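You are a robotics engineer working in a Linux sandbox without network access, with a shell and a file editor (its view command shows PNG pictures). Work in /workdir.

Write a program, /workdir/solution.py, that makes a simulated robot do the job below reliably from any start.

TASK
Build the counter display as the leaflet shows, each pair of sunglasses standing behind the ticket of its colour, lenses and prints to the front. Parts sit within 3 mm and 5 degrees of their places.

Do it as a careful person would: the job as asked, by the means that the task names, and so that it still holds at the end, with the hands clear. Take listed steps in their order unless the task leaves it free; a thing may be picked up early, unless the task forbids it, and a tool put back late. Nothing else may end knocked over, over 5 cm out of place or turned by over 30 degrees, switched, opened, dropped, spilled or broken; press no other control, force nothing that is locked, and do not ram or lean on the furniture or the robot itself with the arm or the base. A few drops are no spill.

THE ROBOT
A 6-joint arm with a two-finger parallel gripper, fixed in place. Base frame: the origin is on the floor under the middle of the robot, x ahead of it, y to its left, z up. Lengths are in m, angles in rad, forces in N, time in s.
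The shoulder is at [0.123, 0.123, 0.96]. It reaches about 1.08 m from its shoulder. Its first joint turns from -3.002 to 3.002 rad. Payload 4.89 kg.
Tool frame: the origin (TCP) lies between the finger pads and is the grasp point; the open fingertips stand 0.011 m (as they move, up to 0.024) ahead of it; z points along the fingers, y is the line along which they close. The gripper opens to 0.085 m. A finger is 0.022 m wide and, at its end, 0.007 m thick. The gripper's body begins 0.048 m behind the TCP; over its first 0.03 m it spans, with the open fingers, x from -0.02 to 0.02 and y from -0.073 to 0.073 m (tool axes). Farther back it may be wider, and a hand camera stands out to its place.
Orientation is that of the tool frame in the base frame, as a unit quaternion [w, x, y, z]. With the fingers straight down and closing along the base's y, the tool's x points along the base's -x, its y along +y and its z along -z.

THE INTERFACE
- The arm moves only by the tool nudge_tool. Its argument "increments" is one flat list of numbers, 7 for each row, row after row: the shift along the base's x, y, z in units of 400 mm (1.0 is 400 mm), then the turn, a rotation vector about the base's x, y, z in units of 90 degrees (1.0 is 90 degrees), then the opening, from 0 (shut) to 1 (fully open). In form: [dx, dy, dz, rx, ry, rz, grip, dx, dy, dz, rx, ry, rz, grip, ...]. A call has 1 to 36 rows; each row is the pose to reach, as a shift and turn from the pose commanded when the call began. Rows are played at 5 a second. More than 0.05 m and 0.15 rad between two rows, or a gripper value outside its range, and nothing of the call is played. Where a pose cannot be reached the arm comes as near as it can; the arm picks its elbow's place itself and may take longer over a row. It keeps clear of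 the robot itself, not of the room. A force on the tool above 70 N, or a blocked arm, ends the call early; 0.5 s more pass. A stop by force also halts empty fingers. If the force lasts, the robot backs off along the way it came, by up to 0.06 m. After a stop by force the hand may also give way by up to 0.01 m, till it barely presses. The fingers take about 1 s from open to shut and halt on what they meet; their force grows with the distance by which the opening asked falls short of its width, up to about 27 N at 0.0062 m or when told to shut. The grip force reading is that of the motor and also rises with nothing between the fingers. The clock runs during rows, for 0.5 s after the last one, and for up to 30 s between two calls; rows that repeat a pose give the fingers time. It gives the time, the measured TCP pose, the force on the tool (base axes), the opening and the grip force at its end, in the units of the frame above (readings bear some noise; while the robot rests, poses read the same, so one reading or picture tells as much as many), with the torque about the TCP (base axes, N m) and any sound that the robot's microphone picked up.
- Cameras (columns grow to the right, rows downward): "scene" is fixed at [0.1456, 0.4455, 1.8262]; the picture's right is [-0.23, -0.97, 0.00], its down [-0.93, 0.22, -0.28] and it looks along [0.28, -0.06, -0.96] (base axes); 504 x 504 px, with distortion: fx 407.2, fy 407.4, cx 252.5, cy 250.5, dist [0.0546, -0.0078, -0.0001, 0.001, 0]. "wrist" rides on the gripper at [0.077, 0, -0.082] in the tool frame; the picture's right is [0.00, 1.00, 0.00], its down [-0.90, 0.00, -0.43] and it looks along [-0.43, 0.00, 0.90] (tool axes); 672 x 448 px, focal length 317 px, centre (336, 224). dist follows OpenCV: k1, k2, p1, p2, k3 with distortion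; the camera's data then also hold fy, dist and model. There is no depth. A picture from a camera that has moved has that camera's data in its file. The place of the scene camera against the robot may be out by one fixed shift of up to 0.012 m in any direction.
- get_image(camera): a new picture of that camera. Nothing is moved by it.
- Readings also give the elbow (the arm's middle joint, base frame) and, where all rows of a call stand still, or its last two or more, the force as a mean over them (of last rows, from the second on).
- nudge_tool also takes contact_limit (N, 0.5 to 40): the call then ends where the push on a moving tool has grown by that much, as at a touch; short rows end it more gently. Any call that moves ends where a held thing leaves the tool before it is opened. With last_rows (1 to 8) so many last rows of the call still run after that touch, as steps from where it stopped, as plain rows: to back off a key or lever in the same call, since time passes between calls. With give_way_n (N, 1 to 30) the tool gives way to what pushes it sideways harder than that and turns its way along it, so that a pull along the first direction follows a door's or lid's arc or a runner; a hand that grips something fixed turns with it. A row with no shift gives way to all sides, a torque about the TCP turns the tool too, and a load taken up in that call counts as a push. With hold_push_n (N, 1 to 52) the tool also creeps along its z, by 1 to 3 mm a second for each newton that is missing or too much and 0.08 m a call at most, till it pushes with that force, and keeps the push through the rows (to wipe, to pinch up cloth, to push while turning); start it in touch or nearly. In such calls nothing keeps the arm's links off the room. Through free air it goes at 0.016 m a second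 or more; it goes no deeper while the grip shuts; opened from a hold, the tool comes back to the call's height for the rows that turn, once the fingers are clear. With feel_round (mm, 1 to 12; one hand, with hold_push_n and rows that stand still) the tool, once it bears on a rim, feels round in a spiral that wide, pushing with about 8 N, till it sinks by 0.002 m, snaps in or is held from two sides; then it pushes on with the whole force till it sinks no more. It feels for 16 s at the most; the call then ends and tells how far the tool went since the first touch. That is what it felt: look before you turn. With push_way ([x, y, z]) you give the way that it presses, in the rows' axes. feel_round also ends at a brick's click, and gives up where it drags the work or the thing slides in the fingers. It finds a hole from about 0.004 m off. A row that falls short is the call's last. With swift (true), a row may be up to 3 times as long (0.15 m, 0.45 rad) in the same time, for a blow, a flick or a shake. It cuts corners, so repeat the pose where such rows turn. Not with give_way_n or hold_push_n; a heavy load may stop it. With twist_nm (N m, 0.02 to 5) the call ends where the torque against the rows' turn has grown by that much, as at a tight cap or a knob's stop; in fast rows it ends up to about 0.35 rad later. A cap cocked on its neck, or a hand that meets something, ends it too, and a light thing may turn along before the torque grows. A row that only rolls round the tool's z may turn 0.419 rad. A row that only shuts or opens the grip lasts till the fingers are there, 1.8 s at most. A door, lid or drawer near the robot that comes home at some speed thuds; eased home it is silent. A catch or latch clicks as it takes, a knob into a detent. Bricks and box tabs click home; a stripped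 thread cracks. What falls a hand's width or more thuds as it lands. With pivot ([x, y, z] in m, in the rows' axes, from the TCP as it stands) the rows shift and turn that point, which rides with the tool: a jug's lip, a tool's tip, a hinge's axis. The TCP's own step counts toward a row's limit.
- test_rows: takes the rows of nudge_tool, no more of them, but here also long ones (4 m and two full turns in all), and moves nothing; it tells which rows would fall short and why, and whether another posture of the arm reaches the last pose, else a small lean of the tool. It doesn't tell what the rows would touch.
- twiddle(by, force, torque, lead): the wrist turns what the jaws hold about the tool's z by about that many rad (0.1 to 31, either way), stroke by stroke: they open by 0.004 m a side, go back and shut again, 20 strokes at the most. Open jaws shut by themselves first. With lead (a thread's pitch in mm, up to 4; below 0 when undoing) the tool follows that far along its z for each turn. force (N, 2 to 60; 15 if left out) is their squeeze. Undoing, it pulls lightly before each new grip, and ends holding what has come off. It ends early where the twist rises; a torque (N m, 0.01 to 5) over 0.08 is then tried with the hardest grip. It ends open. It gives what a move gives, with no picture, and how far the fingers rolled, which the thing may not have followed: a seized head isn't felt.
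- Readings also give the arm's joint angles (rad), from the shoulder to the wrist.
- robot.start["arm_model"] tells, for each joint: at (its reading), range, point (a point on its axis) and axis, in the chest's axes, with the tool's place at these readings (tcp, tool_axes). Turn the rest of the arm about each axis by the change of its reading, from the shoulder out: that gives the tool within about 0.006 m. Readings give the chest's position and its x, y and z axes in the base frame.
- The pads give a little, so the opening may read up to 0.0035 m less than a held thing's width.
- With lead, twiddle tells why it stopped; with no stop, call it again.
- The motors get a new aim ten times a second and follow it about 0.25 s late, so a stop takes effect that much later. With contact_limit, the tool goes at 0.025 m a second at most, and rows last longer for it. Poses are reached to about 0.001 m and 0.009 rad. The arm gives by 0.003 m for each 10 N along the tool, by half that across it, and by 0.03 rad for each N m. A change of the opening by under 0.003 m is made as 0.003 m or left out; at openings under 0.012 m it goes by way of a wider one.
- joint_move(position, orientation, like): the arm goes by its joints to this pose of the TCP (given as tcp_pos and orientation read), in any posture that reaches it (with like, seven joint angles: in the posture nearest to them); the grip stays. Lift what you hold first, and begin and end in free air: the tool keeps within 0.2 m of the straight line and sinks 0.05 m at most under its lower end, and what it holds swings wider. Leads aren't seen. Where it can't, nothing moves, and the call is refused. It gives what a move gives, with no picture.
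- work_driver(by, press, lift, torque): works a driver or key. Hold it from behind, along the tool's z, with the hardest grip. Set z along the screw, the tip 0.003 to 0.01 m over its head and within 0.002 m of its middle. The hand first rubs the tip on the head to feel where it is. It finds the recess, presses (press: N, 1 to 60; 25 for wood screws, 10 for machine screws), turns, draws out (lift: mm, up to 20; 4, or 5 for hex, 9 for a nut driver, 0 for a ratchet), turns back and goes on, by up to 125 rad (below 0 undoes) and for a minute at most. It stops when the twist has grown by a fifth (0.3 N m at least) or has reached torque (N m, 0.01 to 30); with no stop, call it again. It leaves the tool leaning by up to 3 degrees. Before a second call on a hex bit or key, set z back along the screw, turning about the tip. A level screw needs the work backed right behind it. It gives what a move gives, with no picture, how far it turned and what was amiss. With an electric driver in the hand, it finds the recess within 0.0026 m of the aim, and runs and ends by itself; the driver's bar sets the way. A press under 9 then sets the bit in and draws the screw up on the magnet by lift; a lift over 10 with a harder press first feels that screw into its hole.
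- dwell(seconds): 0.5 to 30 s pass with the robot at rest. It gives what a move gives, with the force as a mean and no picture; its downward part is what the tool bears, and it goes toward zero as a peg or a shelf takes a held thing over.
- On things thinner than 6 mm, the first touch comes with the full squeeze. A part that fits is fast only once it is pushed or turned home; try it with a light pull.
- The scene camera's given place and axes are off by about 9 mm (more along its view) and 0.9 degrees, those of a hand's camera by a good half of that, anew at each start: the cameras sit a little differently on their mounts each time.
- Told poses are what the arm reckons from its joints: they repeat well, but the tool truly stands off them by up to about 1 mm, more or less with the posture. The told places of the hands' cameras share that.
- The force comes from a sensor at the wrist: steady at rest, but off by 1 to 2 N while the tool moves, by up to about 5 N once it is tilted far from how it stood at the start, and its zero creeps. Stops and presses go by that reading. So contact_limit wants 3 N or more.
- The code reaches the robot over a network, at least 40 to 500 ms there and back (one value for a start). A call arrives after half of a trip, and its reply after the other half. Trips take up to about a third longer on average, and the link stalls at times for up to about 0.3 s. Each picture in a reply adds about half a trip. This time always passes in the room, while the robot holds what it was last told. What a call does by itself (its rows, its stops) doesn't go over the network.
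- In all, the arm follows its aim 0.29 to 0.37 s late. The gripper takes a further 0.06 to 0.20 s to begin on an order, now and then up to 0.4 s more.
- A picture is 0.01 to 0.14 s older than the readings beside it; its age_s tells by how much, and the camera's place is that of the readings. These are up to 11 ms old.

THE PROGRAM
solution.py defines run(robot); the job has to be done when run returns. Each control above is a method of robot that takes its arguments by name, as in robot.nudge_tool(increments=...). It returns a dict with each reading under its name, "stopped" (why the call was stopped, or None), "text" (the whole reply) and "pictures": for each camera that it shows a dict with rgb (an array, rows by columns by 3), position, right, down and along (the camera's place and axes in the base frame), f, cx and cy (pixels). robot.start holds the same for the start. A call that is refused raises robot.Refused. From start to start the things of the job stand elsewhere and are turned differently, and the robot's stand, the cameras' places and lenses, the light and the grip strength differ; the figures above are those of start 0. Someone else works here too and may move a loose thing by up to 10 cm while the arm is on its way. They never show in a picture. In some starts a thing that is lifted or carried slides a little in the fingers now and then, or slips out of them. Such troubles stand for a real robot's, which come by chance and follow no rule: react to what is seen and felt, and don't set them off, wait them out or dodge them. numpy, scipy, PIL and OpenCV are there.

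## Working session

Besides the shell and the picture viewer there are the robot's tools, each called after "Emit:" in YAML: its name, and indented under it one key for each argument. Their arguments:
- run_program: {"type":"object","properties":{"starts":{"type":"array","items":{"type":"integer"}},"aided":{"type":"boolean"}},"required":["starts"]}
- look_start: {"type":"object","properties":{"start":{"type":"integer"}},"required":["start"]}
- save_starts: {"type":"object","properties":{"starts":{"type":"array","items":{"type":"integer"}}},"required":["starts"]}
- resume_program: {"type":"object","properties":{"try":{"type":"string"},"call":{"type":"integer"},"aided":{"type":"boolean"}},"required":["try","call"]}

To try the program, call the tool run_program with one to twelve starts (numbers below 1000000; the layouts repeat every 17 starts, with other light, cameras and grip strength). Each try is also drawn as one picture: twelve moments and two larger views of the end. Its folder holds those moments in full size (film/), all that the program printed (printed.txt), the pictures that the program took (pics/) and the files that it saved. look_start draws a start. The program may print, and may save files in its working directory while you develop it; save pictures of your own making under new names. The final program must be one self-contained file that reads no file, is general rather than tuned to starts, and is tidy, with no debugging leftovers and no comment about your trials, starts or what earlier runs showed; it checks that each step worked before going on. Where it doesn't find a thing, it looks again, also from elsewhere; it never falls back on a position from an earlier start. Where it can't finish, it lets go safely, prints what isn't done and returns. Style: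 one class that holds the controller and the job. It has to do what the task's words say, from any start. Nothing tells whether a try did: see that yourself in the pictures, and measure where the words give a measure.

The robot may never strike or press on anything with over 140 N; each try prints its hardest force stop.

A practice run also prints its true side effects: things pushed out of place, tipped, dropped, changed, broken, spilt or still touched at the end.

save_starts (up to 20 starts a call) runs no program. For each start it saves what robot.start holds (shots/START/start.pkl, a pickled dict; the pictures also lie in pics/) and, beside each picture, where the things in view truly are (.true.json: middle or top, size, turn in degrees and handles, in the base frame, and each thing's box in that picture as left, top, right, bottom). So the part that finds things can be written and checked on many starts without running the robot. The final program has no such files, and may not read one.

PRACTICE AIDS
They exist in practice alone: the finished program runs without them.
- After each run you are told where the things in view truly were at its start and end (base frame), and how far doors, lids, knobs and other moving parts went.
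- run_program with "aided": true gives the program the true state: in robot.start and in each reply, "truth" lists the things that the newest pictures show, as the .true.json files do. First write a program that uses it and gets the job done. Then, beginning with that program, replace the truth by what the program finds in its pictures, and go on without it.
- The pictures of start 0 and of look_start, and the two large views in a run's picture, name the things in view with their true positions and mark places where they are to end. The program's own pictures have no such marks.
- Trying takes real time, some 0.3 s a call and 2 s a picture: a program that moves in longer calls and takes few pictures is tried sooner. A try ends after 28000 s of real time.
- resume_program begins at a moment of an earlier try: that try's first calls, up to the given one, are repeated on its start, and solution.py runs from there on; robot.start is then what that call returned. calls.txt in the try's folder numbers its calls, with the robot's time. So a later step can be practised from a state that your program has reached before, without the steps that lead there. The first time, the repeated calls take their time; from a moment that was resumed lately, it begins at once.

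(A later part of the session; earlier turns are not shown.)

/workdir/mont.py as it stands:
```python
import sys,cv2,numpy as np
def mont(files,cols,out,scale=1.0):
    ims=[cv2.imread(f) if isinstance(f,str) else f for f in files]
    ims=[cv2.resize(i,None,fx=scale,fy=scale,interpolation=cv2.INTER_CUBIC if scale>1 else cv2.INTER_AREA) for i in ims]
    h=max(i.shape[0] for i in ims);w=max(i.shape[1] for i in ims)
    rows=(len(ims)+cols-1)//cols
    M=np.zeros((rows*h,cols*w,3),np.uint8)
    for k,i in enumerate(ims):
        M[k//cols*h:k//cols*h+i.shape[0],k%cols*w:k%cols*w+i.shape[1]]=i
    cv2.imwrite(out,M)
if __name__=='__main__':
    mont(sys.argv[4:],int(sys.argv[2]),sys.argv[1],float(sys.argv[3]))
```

Emit:
run_program:
  starts: [1]
  aided: true

```text
start 1: the program ran to its end; ended at 45 s after 29 calls; force stops 0; side effects: none; picture: runs/003_start1/film.png
truly, at the start (base frame, m): display base middle [0.66, 0.542, 0.751], turned -48.0 degrees; short post middle [0.916, 0.01, 0.763], turned -103.0 degrees; display cradle middle [0.293, 0.584, 0.751], turned 142.0 degrees; blue ticket middle [0.557, 0.323, 0.757], turned -38.0 degrees; blue sunglasses middle [0.861, 0.281, 0.764], turned -44.0 degrees; short post middle [0.83, 0.162, 0.763], turned -104.0 degrees; display cradle middle [0.348, 0.692, 0.751], turned -41.0 degrees; yellow ticket middle [0.51, 0.36, 0.757], turned -38.0 degrees; yellow sunglasses middle [0.944, 0.339, 0.764], turned -15.0 degrees; tall post middle [0.897, 0.12, 0.794], turned -42.0 degrees; display cradle middle [0.462, 0.748, 0.751], turned -55.0 degrees; pink ticket middle [0.463, 0.397, 0.757], turned -38.0 degrees; pink sunglasses middle [0.677, 0.16, 0.764], turned -47.0 degrees;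 tall post middle [0.93, 0.158, 0.794], turned -42.0 degrees; display cradle middle [0.477, 0.929, 0.751], turned -32.0 degrees; green ticket middle [0.604, 0.286, 0.757], turned -38.0 degrees
truly, at the end (base frame, m): display base middle [0.66, 0.542, 0.751], turned -48.0 degrees; short post middle [0.916, 0.01, 0.763], turned -103.0 degrees; display cradle middle [0.293, 0.584, 0.751], turned 142.0 degrees; blue ticket middle [0.557, 0.323, 0.757], turned -38.0 degrees; blue sunglasses middle [0.861, 0.281, 0.764], turned -44.0 degrees; short post middle [0.83, 0.162, 0.763], turned -104.0 degrees; display cradle middle [0.348, 0.692, 0.751], turned -41.0 degrees; yellow ticket middle [0.51, 0.36, 0.757], turned -38.0 degrees; yellow sunglasses middle [0.944, 0.339, 0.764], turned -15.0 degrees; tall post middle [0.897, 0.12, 0.794], turned -42.0 degrees; display cradle middle [0.462, 0.748, 0.751], turned -55.0 degrees; pink ticket middle [0.463, 0.397, 0.757], turned -38.0 degrees; pink sunglasses middle [0.677, 0.16, 0.764], turned -47.0 degrees; tall post middle [0.93, 0.158, 0.794], turned -42.0 degrees; display cradle middle [0.477, 0.929, 0.751], turned -32.0 degrees; green ticket middle [0.604, 0.286, 0.757], turned -38.0 degrees
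joints allow a turn about the tool's z of: [2.793, -3.316] | chest position: [-0.0002, 0.0002, 0.96] | chest axes: [[1.0, 0.0001, 0.0], [-0.0001, 1.0, 0.0], [0.0, 0.0, 1.0]] []
time_s: 28.7 | tcp_pos: [0.4418, 0.749, 0.9579] | orientation: [0.0, -0.358, 0.934, -0.001] | ft_force: [0.3, 0.0, 0.0] | torque: [0.0, 0.04, 0.0] | finger_gap: 0.0851 | gripper_force: 0.0 | joint angles: [0.941, 0.923, 0.0, 0.691, 1.611, 1.573, 0.208] | elbow: [0.2541, 0.2779, 1.2169] | joints allow a turn about the tool's z of: [2.793, -3.142] | chest position: [-0.0002, 0.0002, 0.96] | chest axes: [[1.0, -0.0001, 0.0], [0.0001, 1.0, 0.0], [0.0, 0.0, 1.0]] []
time_s: 32.6 | tcp_pos: [0.2869, 0.7315, 0.9728] | orientation: [-0.036, 0.91, -0.406, -0.079] | ft_force: [0.7, 0.2, 0.5] | torque: [-0.02, 0.09, 0.02] | finger_gap: 0.0851 | gripper_force: 0.1 | joint angles: [1.042, 0.637, 0.0, 1.182, 1.874, 1.407, -1.255] | elbow: [0.182, 0.2221, 1.3019] | joints allow a turn about the tool's z of: [4.189, -1.745] | chest position: [-0.0002, 0.0002, 0.96] | chest axes: [[1.0, 0.0, 0.0], [0.0, 1.0, 0.0], [0.0, 0.0, 1.0]] []
time_s: 37.5 | tcp_pos: [0.6953, 0.169, 0.988] | orientation: [-0.002, -0.36, 0.933, 0.0] | ft_force: [0.3, 0.4, 0.1] | torque: [-0.06, 0.05, 0.0] | finger_gap: 0.0851 | gripper_force: 0.1 | joint angles: [0.056, 0.414, 0.0, 1.464, 1.876, 1.573, -0.681] | elbow: [0.2301, 0.0159, 1.3491] | joints allow a turn about the tool's z of: [3.665, -2.269] | chest position: [-0.0002, 0.0002, 0.96] | chest axes: [[1.0, -0.0001, 0.0], [0.0001, 1.0, 0.0], [0.0, 0.0, 1.0]] []
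time_s: 40.0 | tcp_pos: [0.873, 0.1957, 1.0073] | orientation: [-0.002, -0.36, 0.933, 0.0] | ft_force: [0.2, -0.4, 0.6] | torque: [0.04, 0.02, -0.01] | finger_gap: 0.0851 | gripper_force: 0.0 | joint angles: [0.075, 0.909, 0.0, 0.588, 1.494, 1.573, -0.661] | elbow: [0.3936, 0.0319, 1.2211] | joints allow a turn about the tool's z of: [3.665, -2.269] | chest position: [-0.0002, 0.0002, 0.96] | chest axes: [[1.0, 0.0, 0.0], [0.0, 1.0, 0.0], [0.0, 0.0, 1.0]] []
time_s: 44.0 | tcp_pos: [0.875, 0.2277, 1.0082] | orientation: [0.0, 0.407, 0.913, -0.001] | ft_force: [-0.1, -0.2, -0.2] | torque: [0.02, -0.01, 0.0] | finger_gap: 0.0851 | gripper_force: 0.2 | joint angles: [0.113, 0.953, 0.0, 0.506, 1.457, 1.573, 0.951] | elbow: [0.4031, 0.046, 1.2061] | joints allow a turn about the tool's z of: [2.094, -4.014] | chest position: [-0.0002, 0.0002, 0.96] | chest axes: [[1.0, 0.0, 0.0], [0.0, 1.0, 0.0], [0.0, 0.0, 1.0]] []
```

```bash
cd /workdir; ls runs/003_start1 runs/003_start1/pics; cat runs/003_start1/calls.txt | cut -c1-200; cut -c1-260 runs/003_start1/printed.txt; python3 -c "
import pickle
r,l=pickle.load(open('runs/003_start1/a1.pkl','rb'))
print({k:v for k,v in r.items() if k not in('pictures','truth')}); print(l.keys()); print([t['name'] for t in r['truth']] if 'truth' in r else None)
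"
```

```text
runs/003_start1:
a0.pkl
a1.pkl
a10.pkl
a11.pkl
a12.pkl
a13.pkl
a2.pkl
a3.pkl
a4.pkl
a5.pkl
a6.pkl
a7.pkl
a8.pkl
a9.pkl
calls.txt
film
film.png
pics
printed.txt
solution.py

runs/003_start1/pics:
000_scene.json
000_scene.png
000_wrist.json
000_wrist.png
003_wrist.json
003_wrist.png
006_wrist.json
006_wrist.png
008_wrist.json
008_wrist.png
011_wrist.json
011_wrist.png
013_wrist.json
013_wrist.png
016_wrist.json
016_wrist.png
018_wrist.json
018_wrist.png
021_wrist.json
021_wrist.png
023_wrist.json
023_wrist.png
026_wrist.json
026_wrist.png
028_wrist.json
028_wrist.png
031_wrist.json
031_wrist.png
033_wrist.json
033_wrist.png
036_wrist.json
036_wrist.png
1 1.4 s nudge_tool
2 5.0 s nudge_tool
3 5.3 s get_image
4 7.5 s nudge_tool
5 7.8 s get_image
6 10.0 s nudge_tool
7 10.3 s get_image
8 12.5 s nudge_tool
9 12.8 s get_image
10 15.3 s nudge_tool
11 15.6 s get_image
12 17.8 s nudge_tool
13 18.1 s get_image
14 20.3 s nudge_tool
15 20.6 s get_image
16 23.0 s nudge_tool
17 23.4 s get_image
18 26.1 s nudge_tool
19 26.4 s get_image
20 28.7 s nudge_tool
21 29.0 s get_image
22 32.6 s nudge_tool
23 32.9 s get_image
24 37.5 s nudge_tool
25 37.8 s get_image
26 40.0 s nudge_tool
27 40.4 s get_image
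28 44.0 s nudge_tool
29 44.4 s get_image
time_s: 1.4 | tcp_pos: [0.451, -0.0625, 1.1255] | orientation: [0.0, -0.001, 1.0, -0.001] | ft_force: [0.7, -0.4, -0.6] | torque: [0.04, 0.1, 0.0] | finger_gap: 0.0851 | gripper_force: 0.0 | joint angles: [-0.503, -0.284, 0.0, 1.857, 1.573, 1.573, -0.504] | el
time_s: 5.0 | tcp_pos: [0.5684, 0.4596, 1.1081] | orientation: [0.001, -0.359, 0.933, 0.001] | ft_force: [0.6, -0.3, -0.1] | torque: [0.04, 0.08, 0.0] | finger_gap: 0.0851 | gripper_force: 0.1 | joint angles: [0.538, 0.436, 0.0, 1.124, 1.562, 1.569, -0.195] | 
time_s: 7.5 | tcp_pos: [0.7025, 0.5801, 1.0671] | orientation: [0.241, -0.345, 0.902, 0.093] | ft_force: [-0.4, 0.1, 0.6] | torque: [-0.05, -0.02, -0.06] | finger_gap: 0.0851 | gripper_force: 0.2 | joint angles: [0.553, 0.656, 0.0, 1.091, 2.264, 1.482, -0.152]
time_s: 10.0 | tcp_pos: [0.7189, 0.73, 1.0469] | orientation: [0.282, -0.342, 0.89, 0.106] | ft_force: [0.3, 0.0, 0.4] | torque: [-0.04, 0.04, -0.02] | finger_gap: 0.0851 | gripper_force: 0.0 | joint angles: [0.695, 1.014, 0.0, 0.55, 2.175, 1.553, -0.033] | el
time_s: 12.5 | tcp_pos: [0.8535, 0.581, 1.0477] | orientation: [0.28, -0.343, 0.89, 0.108] | ft_force: [-0.1, 1.0, 1.0] | torque: [-0.2, 0.04, -0.11] | finger_gap: 0.0851 | gripper_force: 0.0 | joint angles: [0.457, 1.009, 0.0, 0.553, 2.155, 1.414, -0.23] | el
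time_s: 15.3 | tcp_pos: [0.7043, 0.7166, 0.9366] | orientation: [0.281, -0.343, 0.89, 0.107] | ft_force: [0.5, 0.2, 0.4] | torque: [-0.05, 0.06, 0.0] | finger_gap: 0.0851 | gripper_force: 0.1 | joint angles: [0.693, 0.998, 0.0, 0.864, 2.473, 1.548, -0.035] | e
time_s: 17.8 | tcp_pos: [0.8386, 0.5677, 0.9371] | orientation: [0.281, -0.342, 0.89, 0.108] | ft_force: [-0.2, 0.8, 0.1] | torque: [-0.11, 0.0, -0.08] | finger_gap: 0.0851 | gripper_force: 0.1 | joint angles: [0.45, 0.993, 0.0, 0.867, 2.452, 1.408, -0.236] | 
time_s: 20.3 | tcp_pos: [0.6278, 0.5128, 0.9182] | orientation: [0.002, -0.358, 0.934, -0.001] | ft_force: [0.4, 0.0, -0.5] | torque: [-0.01, 0.07, 0.0] | finger_gap: 0.0851 | gripper_force: 0.2 | joint angles: [0.559, 0.719, 0.0, 1.162, 1.883, 1.574, -0.173] 
time_s: 23.0 | tcp_pos: [0.4496, 0.3525, 0.8977] | orientation: [0.001, -0.358, 0.934, 0.0] | ft_force: [0.6, 0.1, -0.2] | torque: [-0.03, 0.09, 0.0] | finger_gap: 0.0851 | gripper_force: 0.1 | joint angles: [0.478, 0.223, 0.0, 1.991, 2.217, 1.573, -0.253] | e
time_s: 26.1 | tcp_pos: [0.293, 0.6157, 0.9579] | orientation: [0.001, -0.358, 0.934, -0.001] | ft_force: [0.3, -0.1, 0.5] | torque: [0.02, 0.03, 0.0] | finger_gap: 0.0851 | gripper_force: 0.1 | joint angles: [1.005, 0.438, 0.0, 1.51, 1.948, 1.574, 0.272] | el
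time_s: 28.7 | tcp_pos: [0.4418, 0.749, 0.9579] | orientation: [0.0, -0.358, 0.934, -0.001] | ft_force: [0.3, 0.0, 0.0] | torque: [0.0, 0.04, 0.0] | finger_gap: 0.0851 | gripper_force: 0.0 | joint angles: [0.941, 0.923, 0.0, 0.691, 1.611, 1.573, 0.208] | elbow
time_s: 32.6 | tcp_pos: [0.2869, 0.7315, 0.9728] | orientation: [-0.036, 0.91, -0.406, -0.079] | ft_force: [0.7, 0.2, 0.5] | torque: [-0.02, 0.09, 0.02] | finger_gap: 0.0851 | gripper_force: 0.1 | joint angles: [1.042, 0.637, 0.0, 1.182, 1.874, 1.407, -1.255] 
time_s: 37.5 | tcp_pos: [0.6953, 0.169, 0.988] | orientation: [-0.002, -0.36, 0.933, 0.0] | ft_force: [0.3, 0.4, 0.1] | torque: [-0.06, 0.05, 0.0] | finger_gap: 0.0851 | gripper_force: 0.1 | joint angles: [0.056, 0.414, 0.0, 1.464, 1.876, 1.573, -0.681] | elbo
time_s: 40.0 | tcp_pos: [0.873, 0.1957, 1.0073] | orientation: [-0.002, -0.36, 0.933, 0.0] | ft_force: [0.2, -0.4, 0.6] | torque: [0.04, 0.02, -0.01] | finger_gap: 0.0851 | gripper_force: 0.0 | joint angles: [0.075, 0.909, 0.0, 0.588, 1.494, 1.573, -0.661] | e
time_s: 44.0 | tcp_pos: [0.875, 0.2277, 1.0082] | orientation: [0.0, 0.407, 0.913, -0.001] | ft_force: [-0.1, -0.2, -0.2] | torque: [0.02, -0.01, 0.0] | finger_gap: 0.0851 | gripper_force: 0.2 | joint angles: [0.113, 0.953, 0.0, 0.506, 1.457, 1.573, 0.951] | e
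{'stopped': None, 'text': 'taken', 'taken': ''}
dict_keys(['stopped', 'text', 'time_s', 'tcp_pos', 'orientation', 'ft_force', 'torque', 'finger_gap', 'gripper_force', 'joint angles', 'elbow', "joints allow a turn about the tool's z of", 'chest position', 'chest axes', 'truth', 'pictures'])
['display base', 'short post', 'display cradle', 'blue ticket', 'blue sunglasses', 'short post', 'display cradle', 'yellow ticket', 'yellow sunglasses', 'tall post', 'display cradle', 'pink ticket', 'pink sunglasses', 'tall post', 'display cradle', 'green ticket']
```

View /workdir/runs/003_start1/film.png

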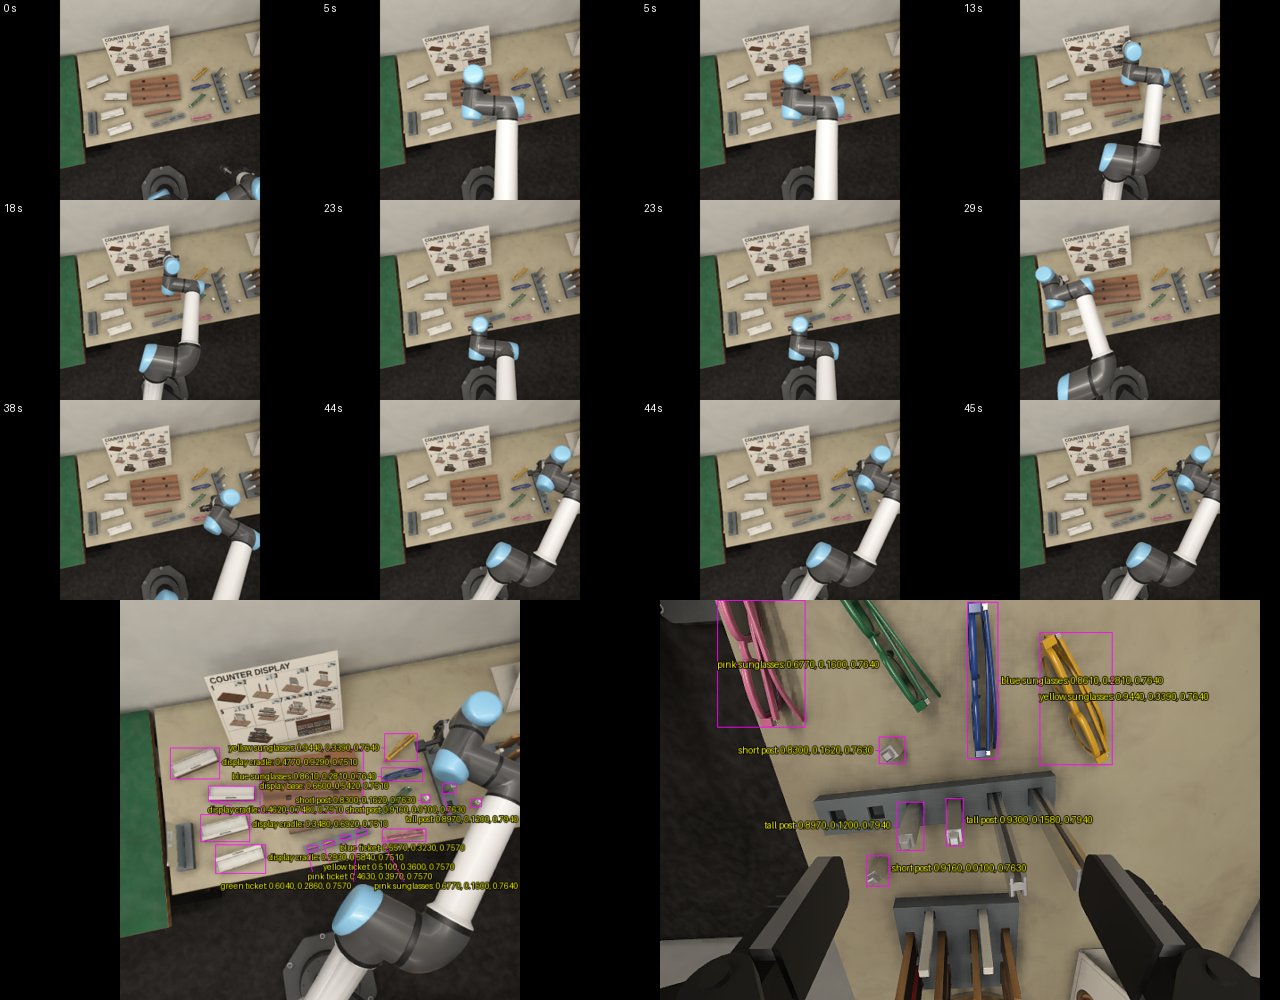

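```bash
cd /workdir; cat > show.py <<'E'
import sys,pickle,cv2,numpy as np
from mont import mont
def load(f):
    r=pickle.load(open(f,'rb'))
    if isinstance(r,tuple): r=r[0]
    p=r['pictures']['wrist'] if 'pictures' in r else r
    return p
if __name__=='__main__':
    ims=[np.ascontiguousarray(load(f)['rgb'][::-1,::-1,::-1]) for f in sys.argv[4:]]
    mont(ims,int(sys.argv[2]),sys.argv[1],float(sys.argv[3]))
E
d=runs/003_start1; python3 show.py v/a.png 2 1.3 $d/a{0,1,2,3}.pkl; python3 show.py v/b.png 1 2.2 $d/a{4,5}.pkl;  python3 show.py v/c.png 2 1.4 $d/a{6,7,8,9}.pkl; python3 show.py v/d.png 2 1.4 $d/a{10,11,12,13}.pkl
```

```text
(no output)
```

View /workdir/v/a.png

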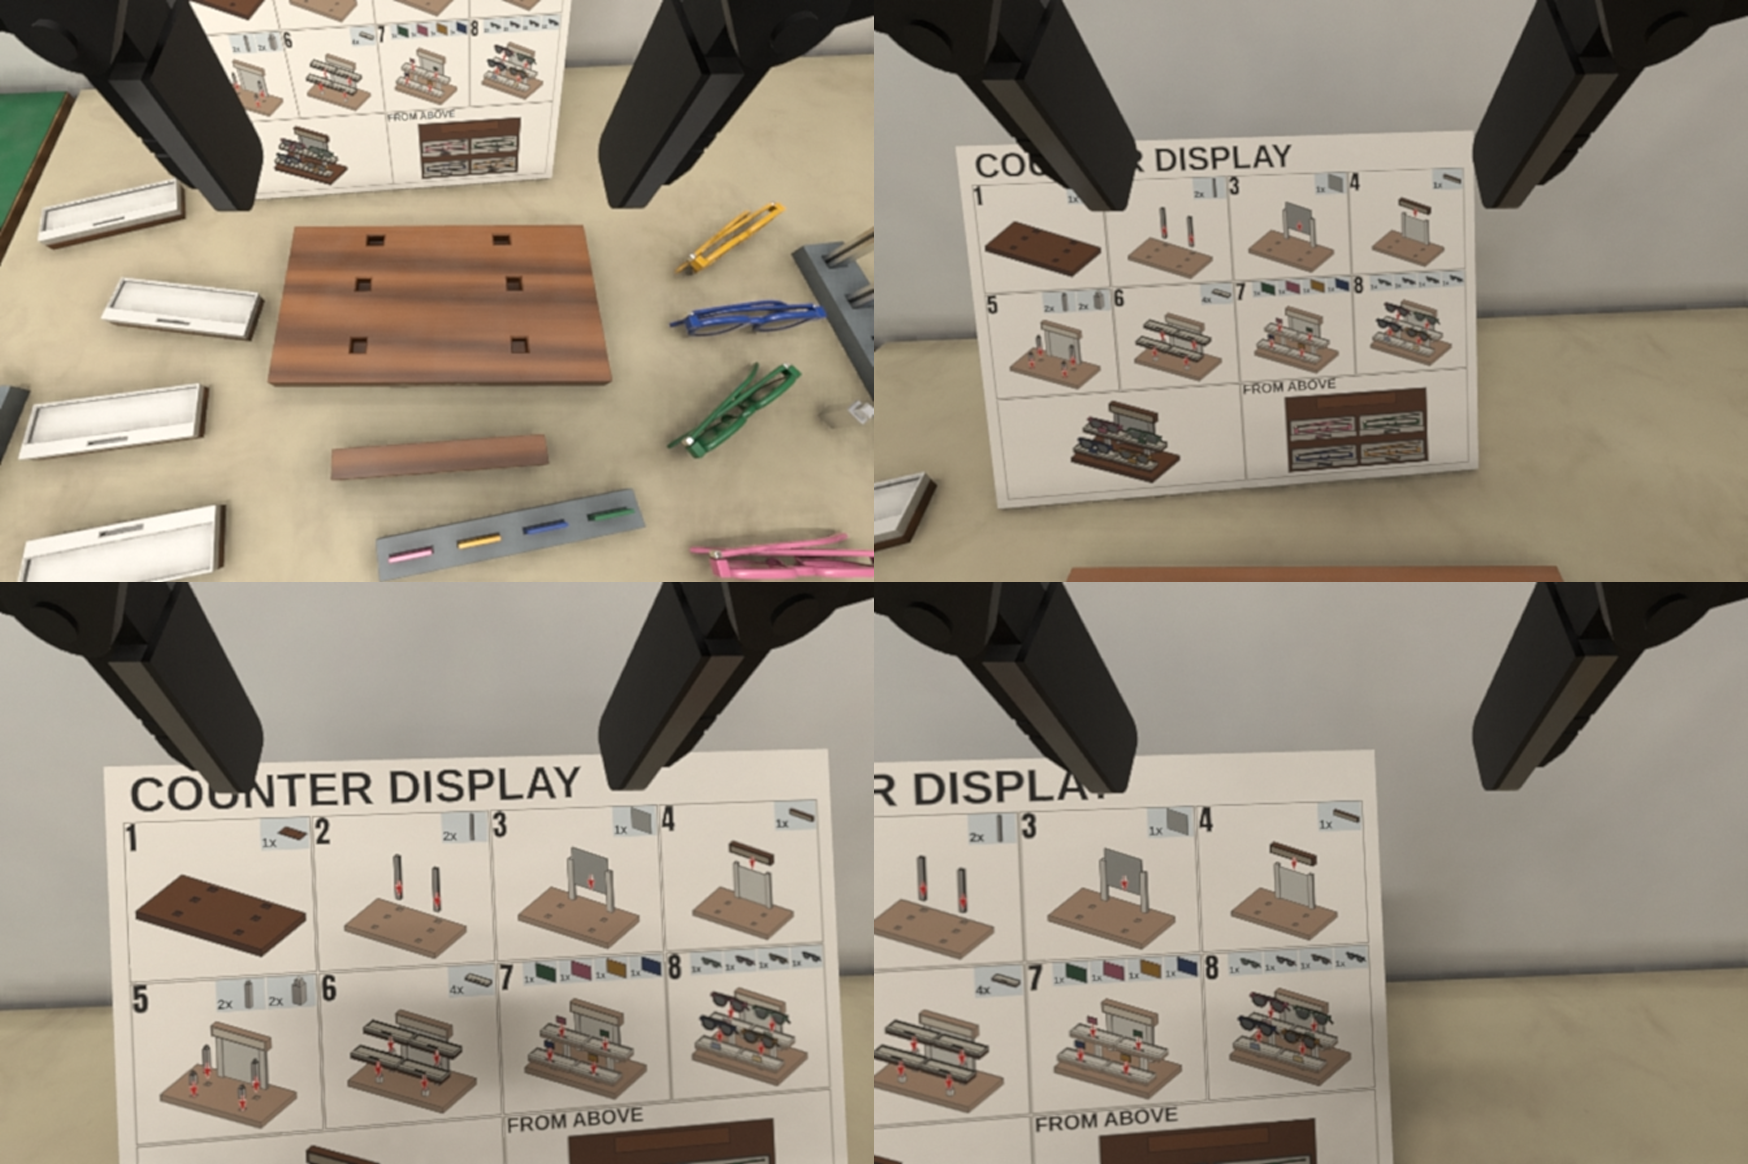

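View /workdir/v/b.png

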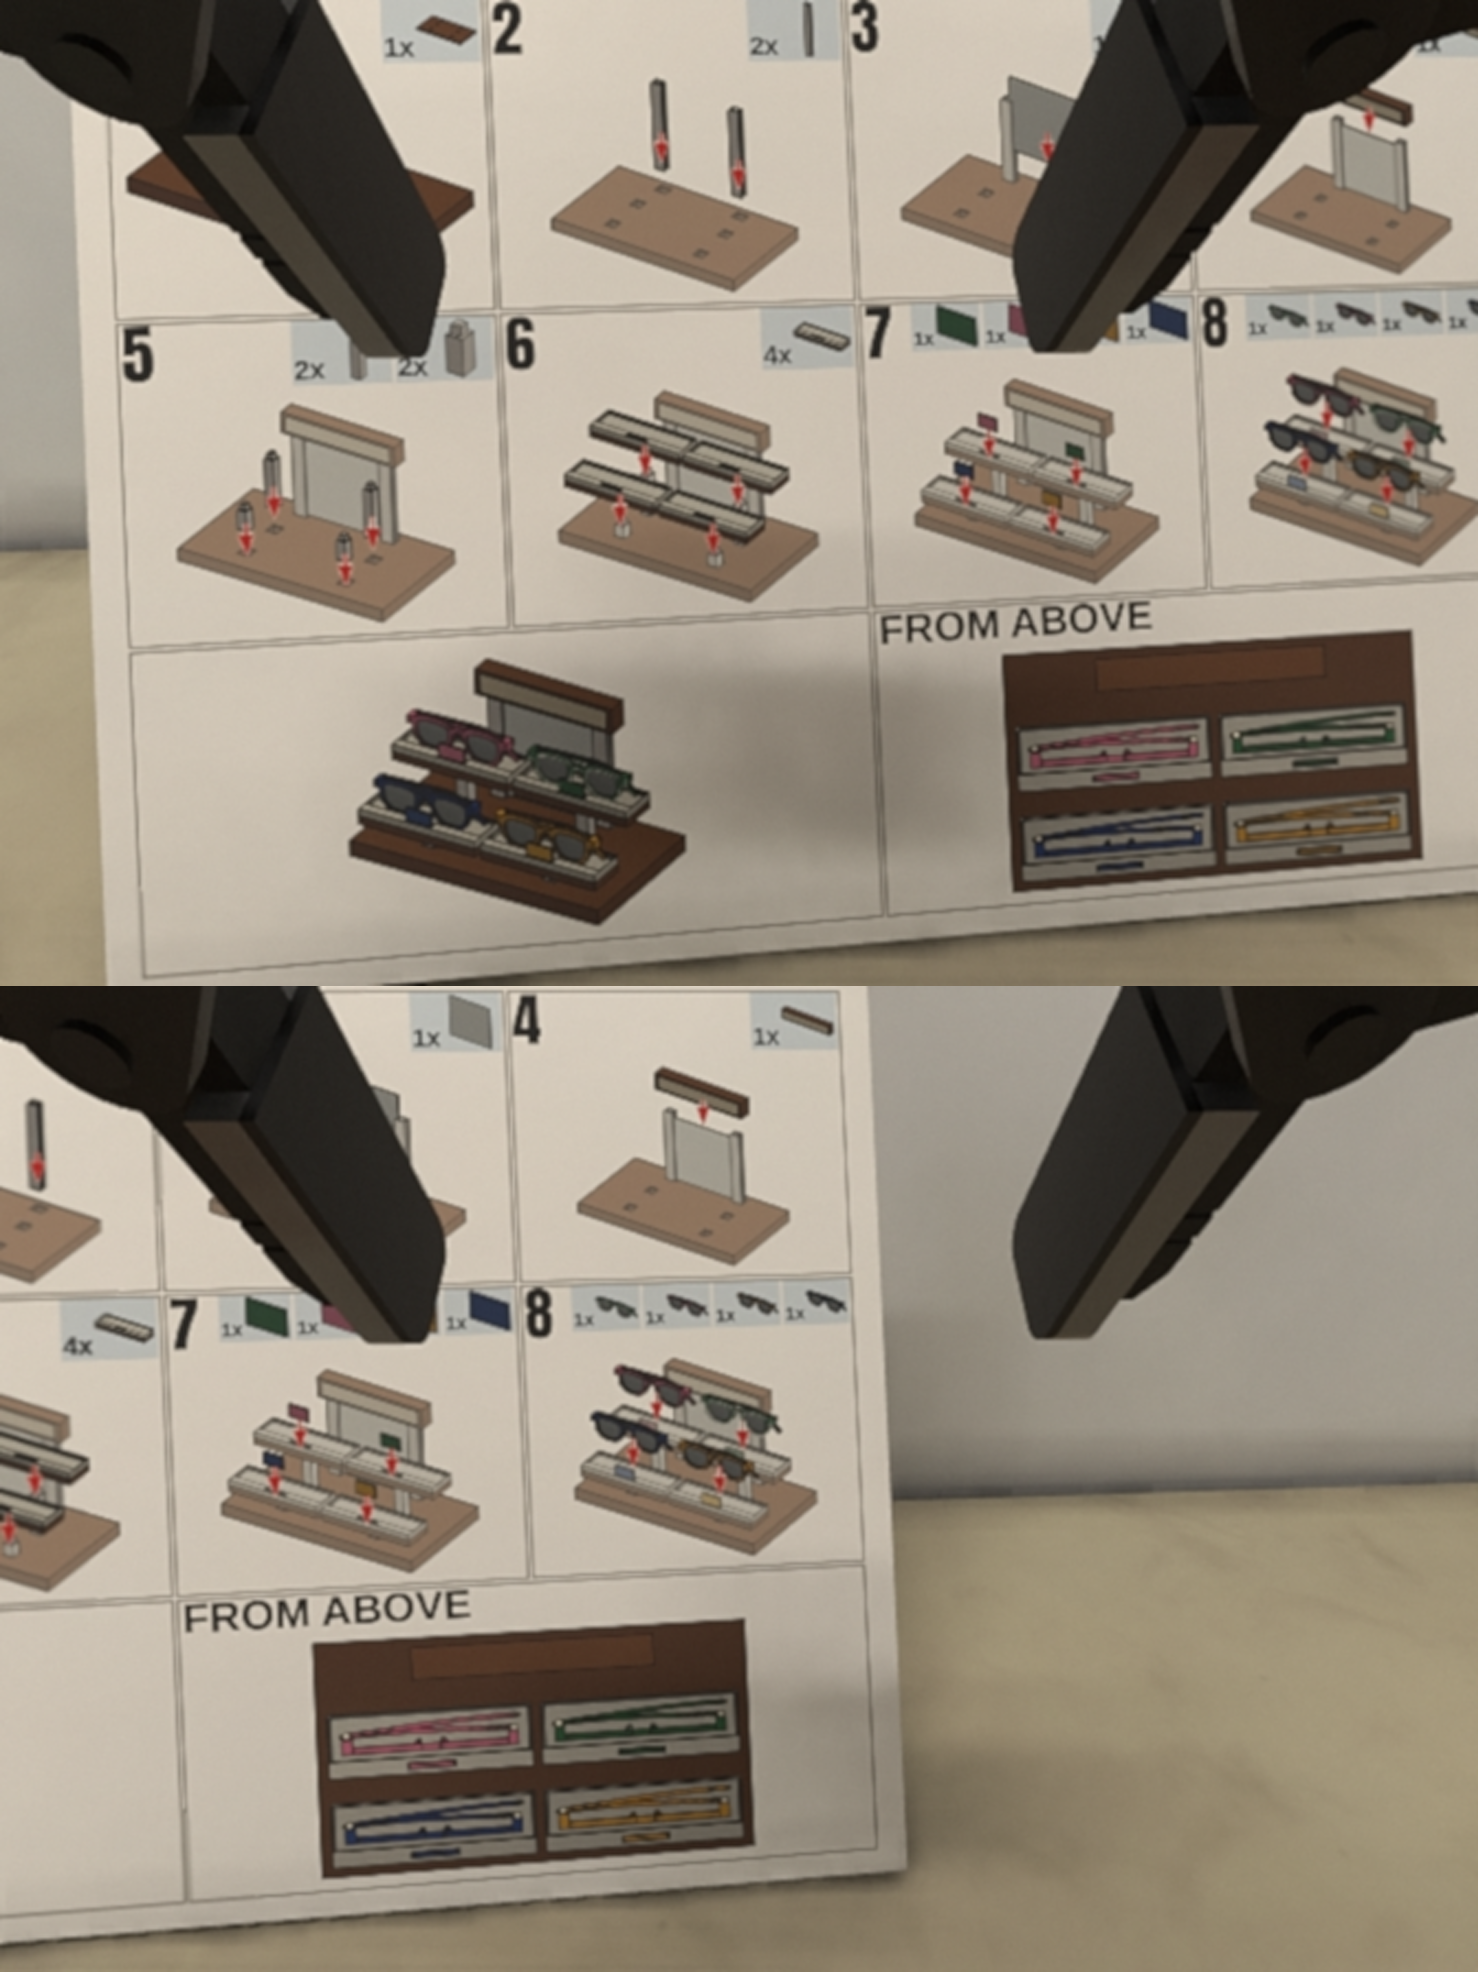

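View /workdir/v/c.png

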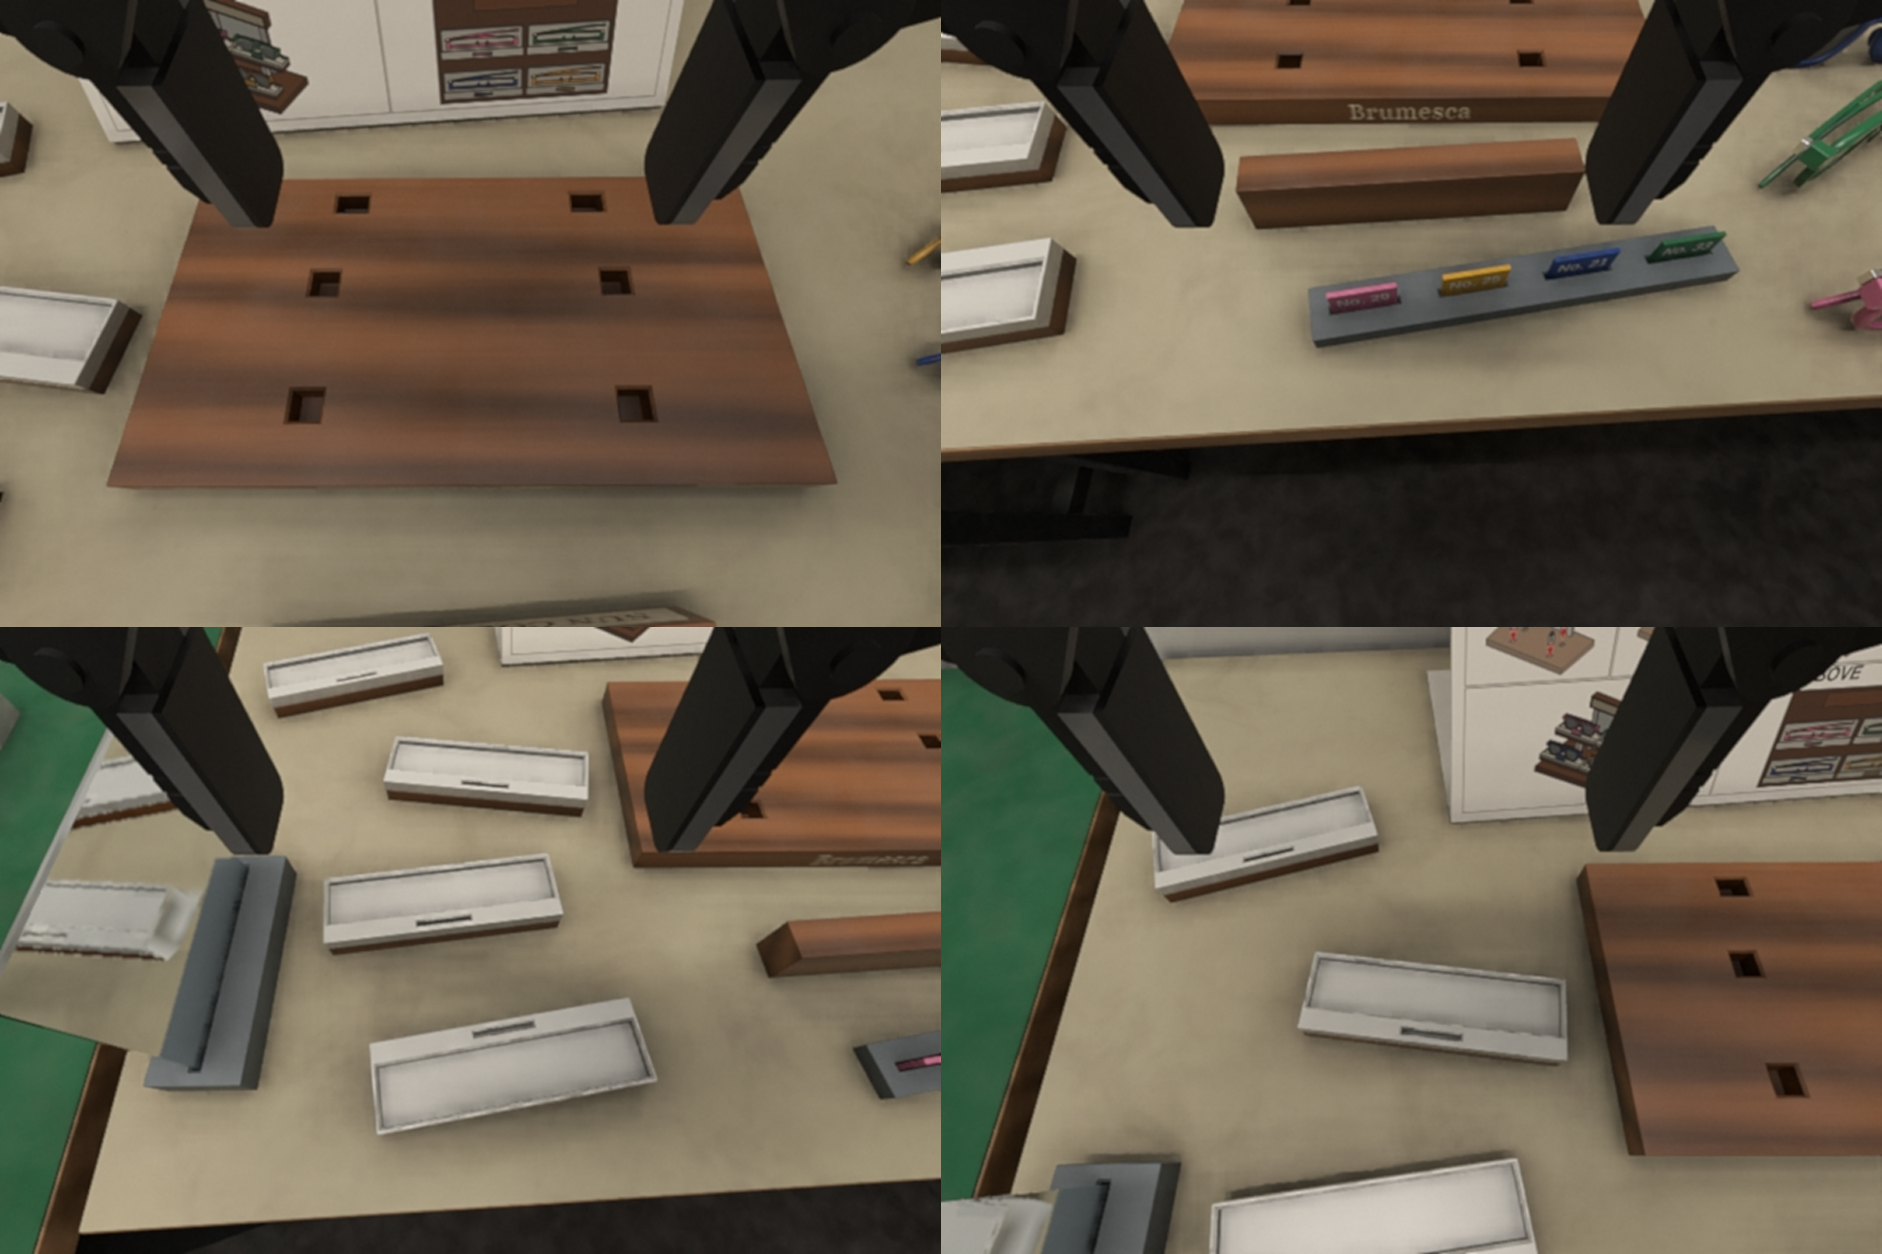

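View /workdir/v/d.png

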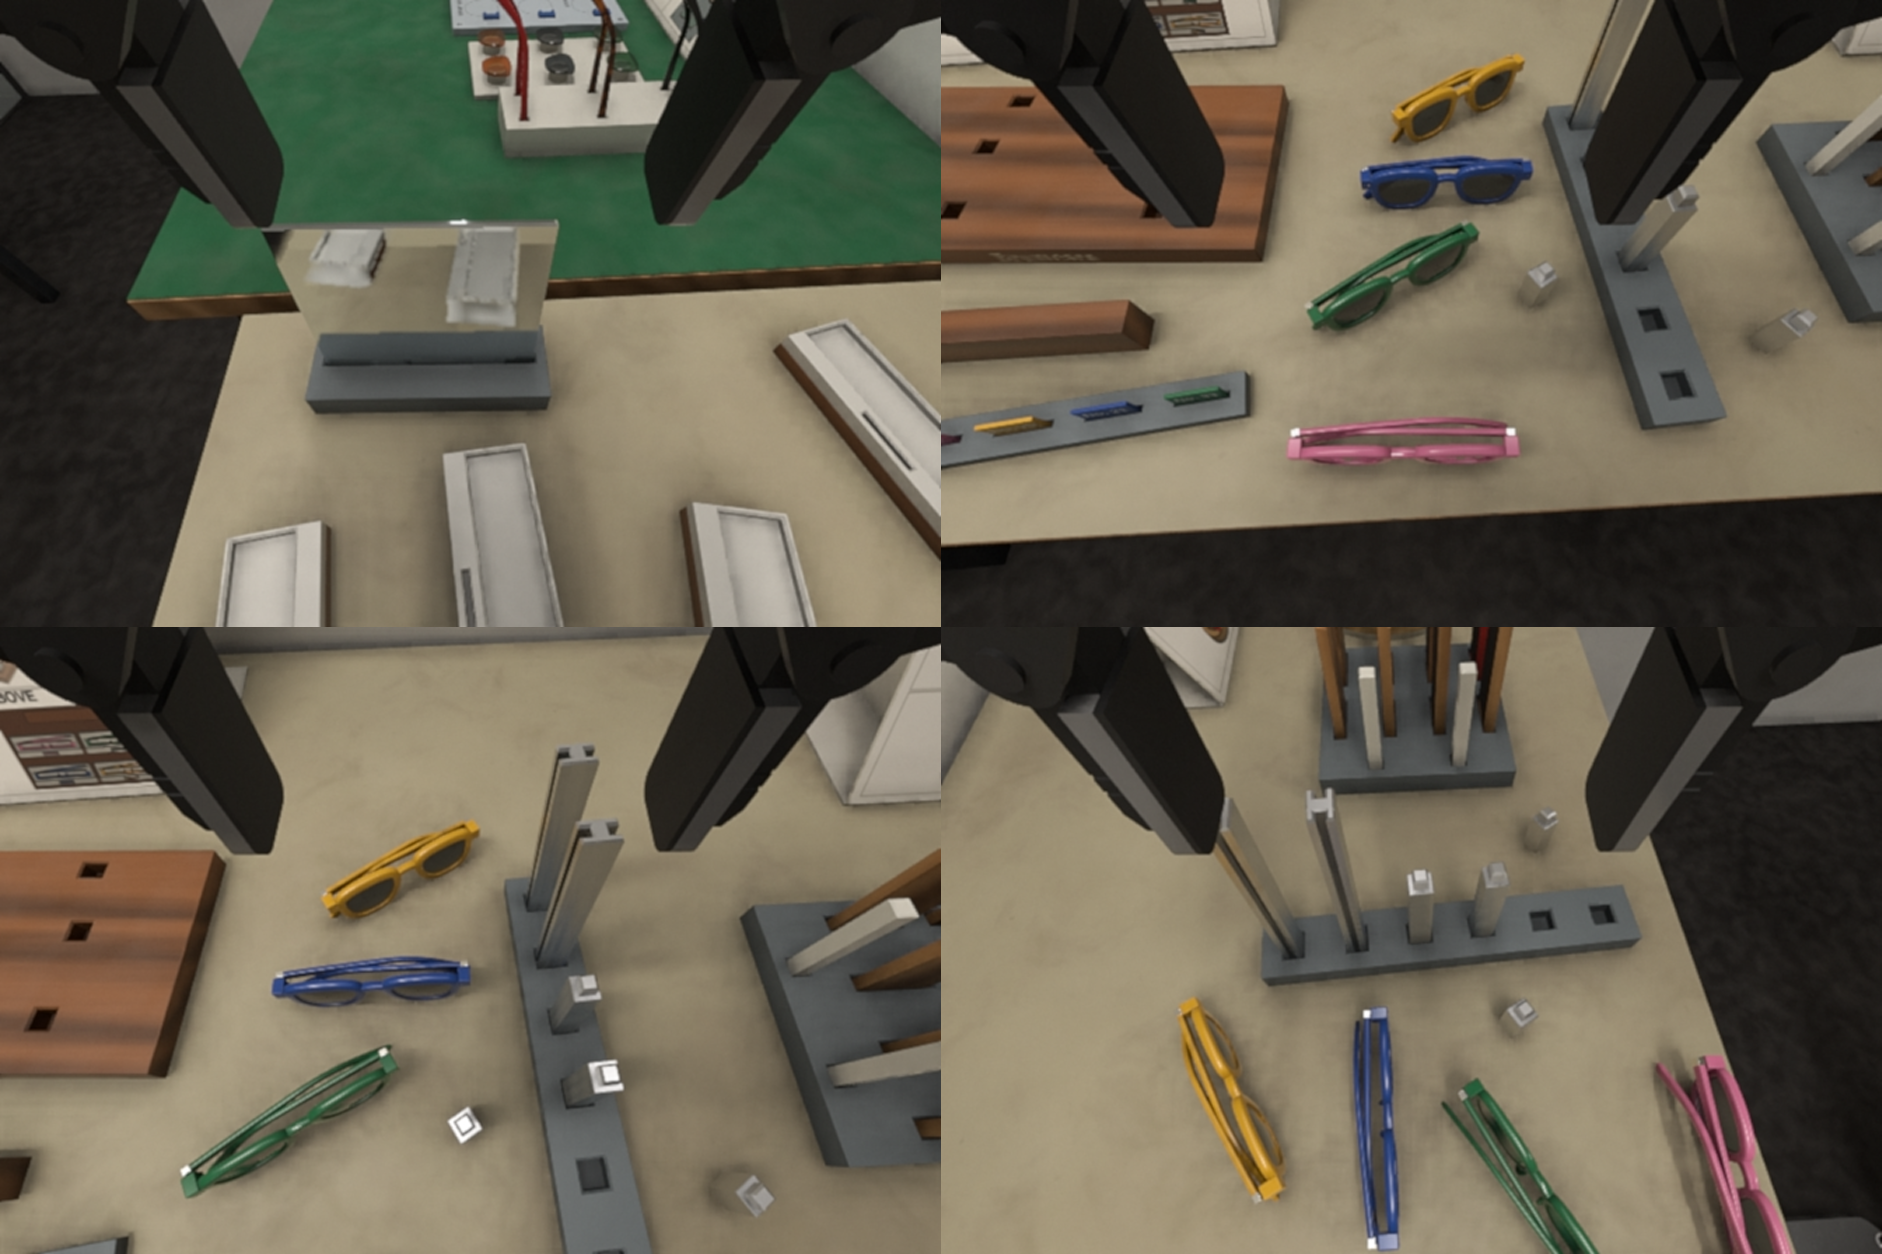

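```bash
cd /workdir; cat > dev.py <<'E'
import pickle,cv2,numpy as np,glob,json
from scipy.spatial.transform import Rotation as Rot
from scipy.optimize import least_squares
def load(f):
    r=pickle.load(open(f,'rb'))
    l=None
    if isinstance(r,tuple): r,l=r
    p=r['pictures']['wrist'] if 'pictures' in r else r
    return p,l
def campose(p):
    R=np.array([p['right'],p['down'],p['along']]).T
    U,_,Vt=np.linalg.svd(R); return U@Vt,np.array(p['position'])
def quatR(q): return Rot.from_quat([q[1],q[2],q[3],q[0]]).as_matrix()
def corr(p,he):
    R,t=campose(p)
    return R@Rot.from_rotvec(he[3:6]).as_matrix(), t+R@he[:3]
def sift_ba(ps,verbose=True,free_f=False):
    sift=cv2.SIFT_create(contrastThreshold=0.02)
    F=[]
    for p in ps:
        g=cv2.cvtColor(p['rgb'],cv2.COLOR_RGB2GRAY); g=cv2.resize(g,None,fx=2,fy=2,interpolation=cv2.INTER_CUBIC)
        k,d=sift.detectAndCompute(g,None); F.append((np.array([x.pt for x in k])/2-0.25-0.125,d))
    M=[]
    for i in range(len(ps)):
        for j in range(i):
            m=[a for a,b in cv2.BFMatcher().knnMatch(F[i][1],F[j][1],k=2) if a.distance<0.7*b.distance]
            a=F[i][0][[x.queryIdx for x in m]];b=F[j][0][[x.trainIdx for x in m]]
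            ok=np.linalg.norm(a-b,axis=1)>4
            if ok.sum()>5: M.append((i,j,a[ok],b[ok]))
    def res(he):
        out=[]
        for i,j,a,b in M:
            f=ps[i]['f']+(he[6] if free_f else 0)
            Ri,ti=corr(ps[i],he);Rj,tj=corr(ps[j],he)
            da=np.c_[(a-[335.5,223.5])/f,np.ones(len(a))]@Ri.T;db=np.c_[(b-[335.5,223.5])/f,np.ones(len(a))]@Rj.T
            t=tj-ti
            na=np.cross(t,da);nb=np.cross(t,db)
            e=(na*db).sum(1)/np.sqrt(((na@Rj)[:,:2]**2).sum(1)+((nb@Ri)[:,:2]**2).sum(1))*f
            out.append(e)
        return np.concatenate(out)
    x=np.zeros(7 if free_f else 6)
    for fs in(3,1,0.4): x=least_squares(res,x,loss='cauchy',f_scale=fs,x_scale=[.001]*6+[1]*free_f).x
    r=res(x)
    if verbose: print(x.round(5),len(r),np.median(abs(r)))
    return x
E
python3 -c "
from dev import *
ps=[load(f'runs/003_start1/a{i}.pkl') for i in range(14)]
for p,l in ps:
    R,t=campose(p);Rt=quatR(l['orientation'])
    print((Rt.T@(t-l['tcp_pos'])).round(4),Rot.from_matrix(Rt.T@R).as_euler('ZXY',degrees=True).round(2),p['f'],p['age_s'])
sift_ba([p for p,l in ps]);sift_ba([p for p,l in ps],free_f=True)
import pickle
for s in range(17):
    d=pickle.load(open(f'shots/{s}/start.pkl','rb'));R,t=campose(d['pictures']['wrist']);m=d['arm_model'];Rt=np.array(d['chest axes']).T@np.array(m['tool_axes']).T
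    print(s,(Rt.T@(t-d['tcp_pos'])).round(4),Rot.from_matrix(Rt.T@R).as_euler('ZXY',degrees=True).round(2),d['pictures']['wrist'].get('dist'))
im=cv2.imread('shots/11/pics/000_scene.png')[100:320,120:360];cv2.imwrite('v/a.png',cv2.resize(im,None,fx=3,fy=3,interpolation=cv2.INTER_CUBIC))
"
```

```text
[ 0.0775 -0.0005 -0.0813] [ 9.004e+01 -2.558e+01  4.000e-02] 317.4 0.025
[ 0.0775 -0.0005 -0.0822] [ 8.999e+01 -2.561e+01 -2.000e-02] 317.4 0.024
[ 0.0772 -0.0008 -0.0819] [ 9.004e+01 -2.552e+01  6.000e-02] 317.4 0.046
[ 0.0779 -0.0002 -0.0809] [ 8.996e+01 -2.562e+01 -2.000e-02] 317.4 0.036
[ 0.0772 -0.0009 -0.082 ] [ 90.05 -25.55   0.1 ] 317.4 0.044
[ 0.0771 -0.0005 -0.0818] [ 8.991e+01 -2.549e+01  6.000e-02] 317.4 0.036
[ 0.0771 -0.0005 -0.082 ] [ 9.000e+01 -2.537e+01  7.000e-02] 317.4 0.032
[ 0.077  -0.0004 -0.0817] [ 8.995e+01 -2.544e+01 -8.000e-02] 317.4 0.031
[ 0.077  -0.0007 -0.0817] [ 9.001e+01 -2.545e+01  2.000e-02] 317.4 0.028
[ 0.0775 -0.0005 -0.0812] [ 8.997e+01 -2.559e+01 -2.000e-02] 317.4 0.024
[ 0.0776  0.0009 -0.0815] [ 9.004e+01 -2.551e+01 -6.000e-02] 317.4 0.042
[ 0.0773 -0.0003 -0.0817] [ 8.996e+01 -2.555e+01 -5.000e-02] 317.4 0.037
[ 0.0774 -0.0005 -0.082 ] [ 8.995e+01 -2.558e+01 -3.000e-02] 317.4 0.046
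[ 0.0762 -0.0007 -0.0816] [ 8.990e+01 -2.545e+01  6.000e-02] 317.4 0.024
[-0.00159  0.0042   0.01417  0.00348  0.00659  0.00584] 6493 0.2829512427916356
[-0.00149  0.0043   0.01428  0.00344  0.00657  0.00584 -0.08819] 6493 0.2826685083196524
0 [ 0.0761 -0.0003 -0.0816] [ 9.011e+01 -2.550e+01  8.000e-02] None
1 [ 0.077  -0.0009 -0.0815] [ 8.999e+01 -2.550e+01  4.000e-02] None
2 [ 0.0776 -0.0004 -0.0816] [ 89.91 -25.44  -0.  ] None
3 [ 0.0767 -0.0005 -0.0814] [ 9.000e+01 -2.552e+01  5.000e-02] None
4 [ 0.077  -0.0005 -0.0817] [ 8.996e+01 -2.545e+01 -4.000e-02] None
5 [ 0.0767 -0.0007 -0.0817] [ 9.000e+01 -2.548e+01  5.000e-02] None
6 [ 0.076  -0.0003 -0.0814] [ 9.004e+01 -2.545e+01  2.000e-02] None
7 [ 0.0769 -0.0005 -0.0817] [ 8.995e+01 -2.554e+01 -3.000e-02] None
8 [ 0.0775  0.0005 -0.0817] [ 9.004e+01 -2.548e+01 -7.000e-02] None
9 [ 0.0762 -0.0007 -0.0817] [ 90.04 -25.54   0.  ] None
10 [ 0.0778 -0.     -0.0815] [ 9.006e+01 -2.545e+01  4.000e-02] None
11 [ 0.0776  0.0004 -0.0816] [ 8.987e+01 -2.548e+01 -2.000e-02] None
12 [ 0.0774  0.0003 -0.0816] [ 9.005e+01 -2.548e+01  6.000e-02] None
13 [ 0.0776 -0.0005 -0.0815] [ 9.008e+01 -2.547e+01  4.000e-02] None
14 [ 0.0776  0.0002 -0.0816] [ 9.006e+01 -2.549e+01  4.000e-02] None
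15 [ 0.0771  0.0005 -0.0812] [ 8.999e+01 -2.548e+01 -3.000e-02] None
16 [ 0.0762 -0.0002 -0.0817] [ 90.04 -25.49  -0.1 ] None
```

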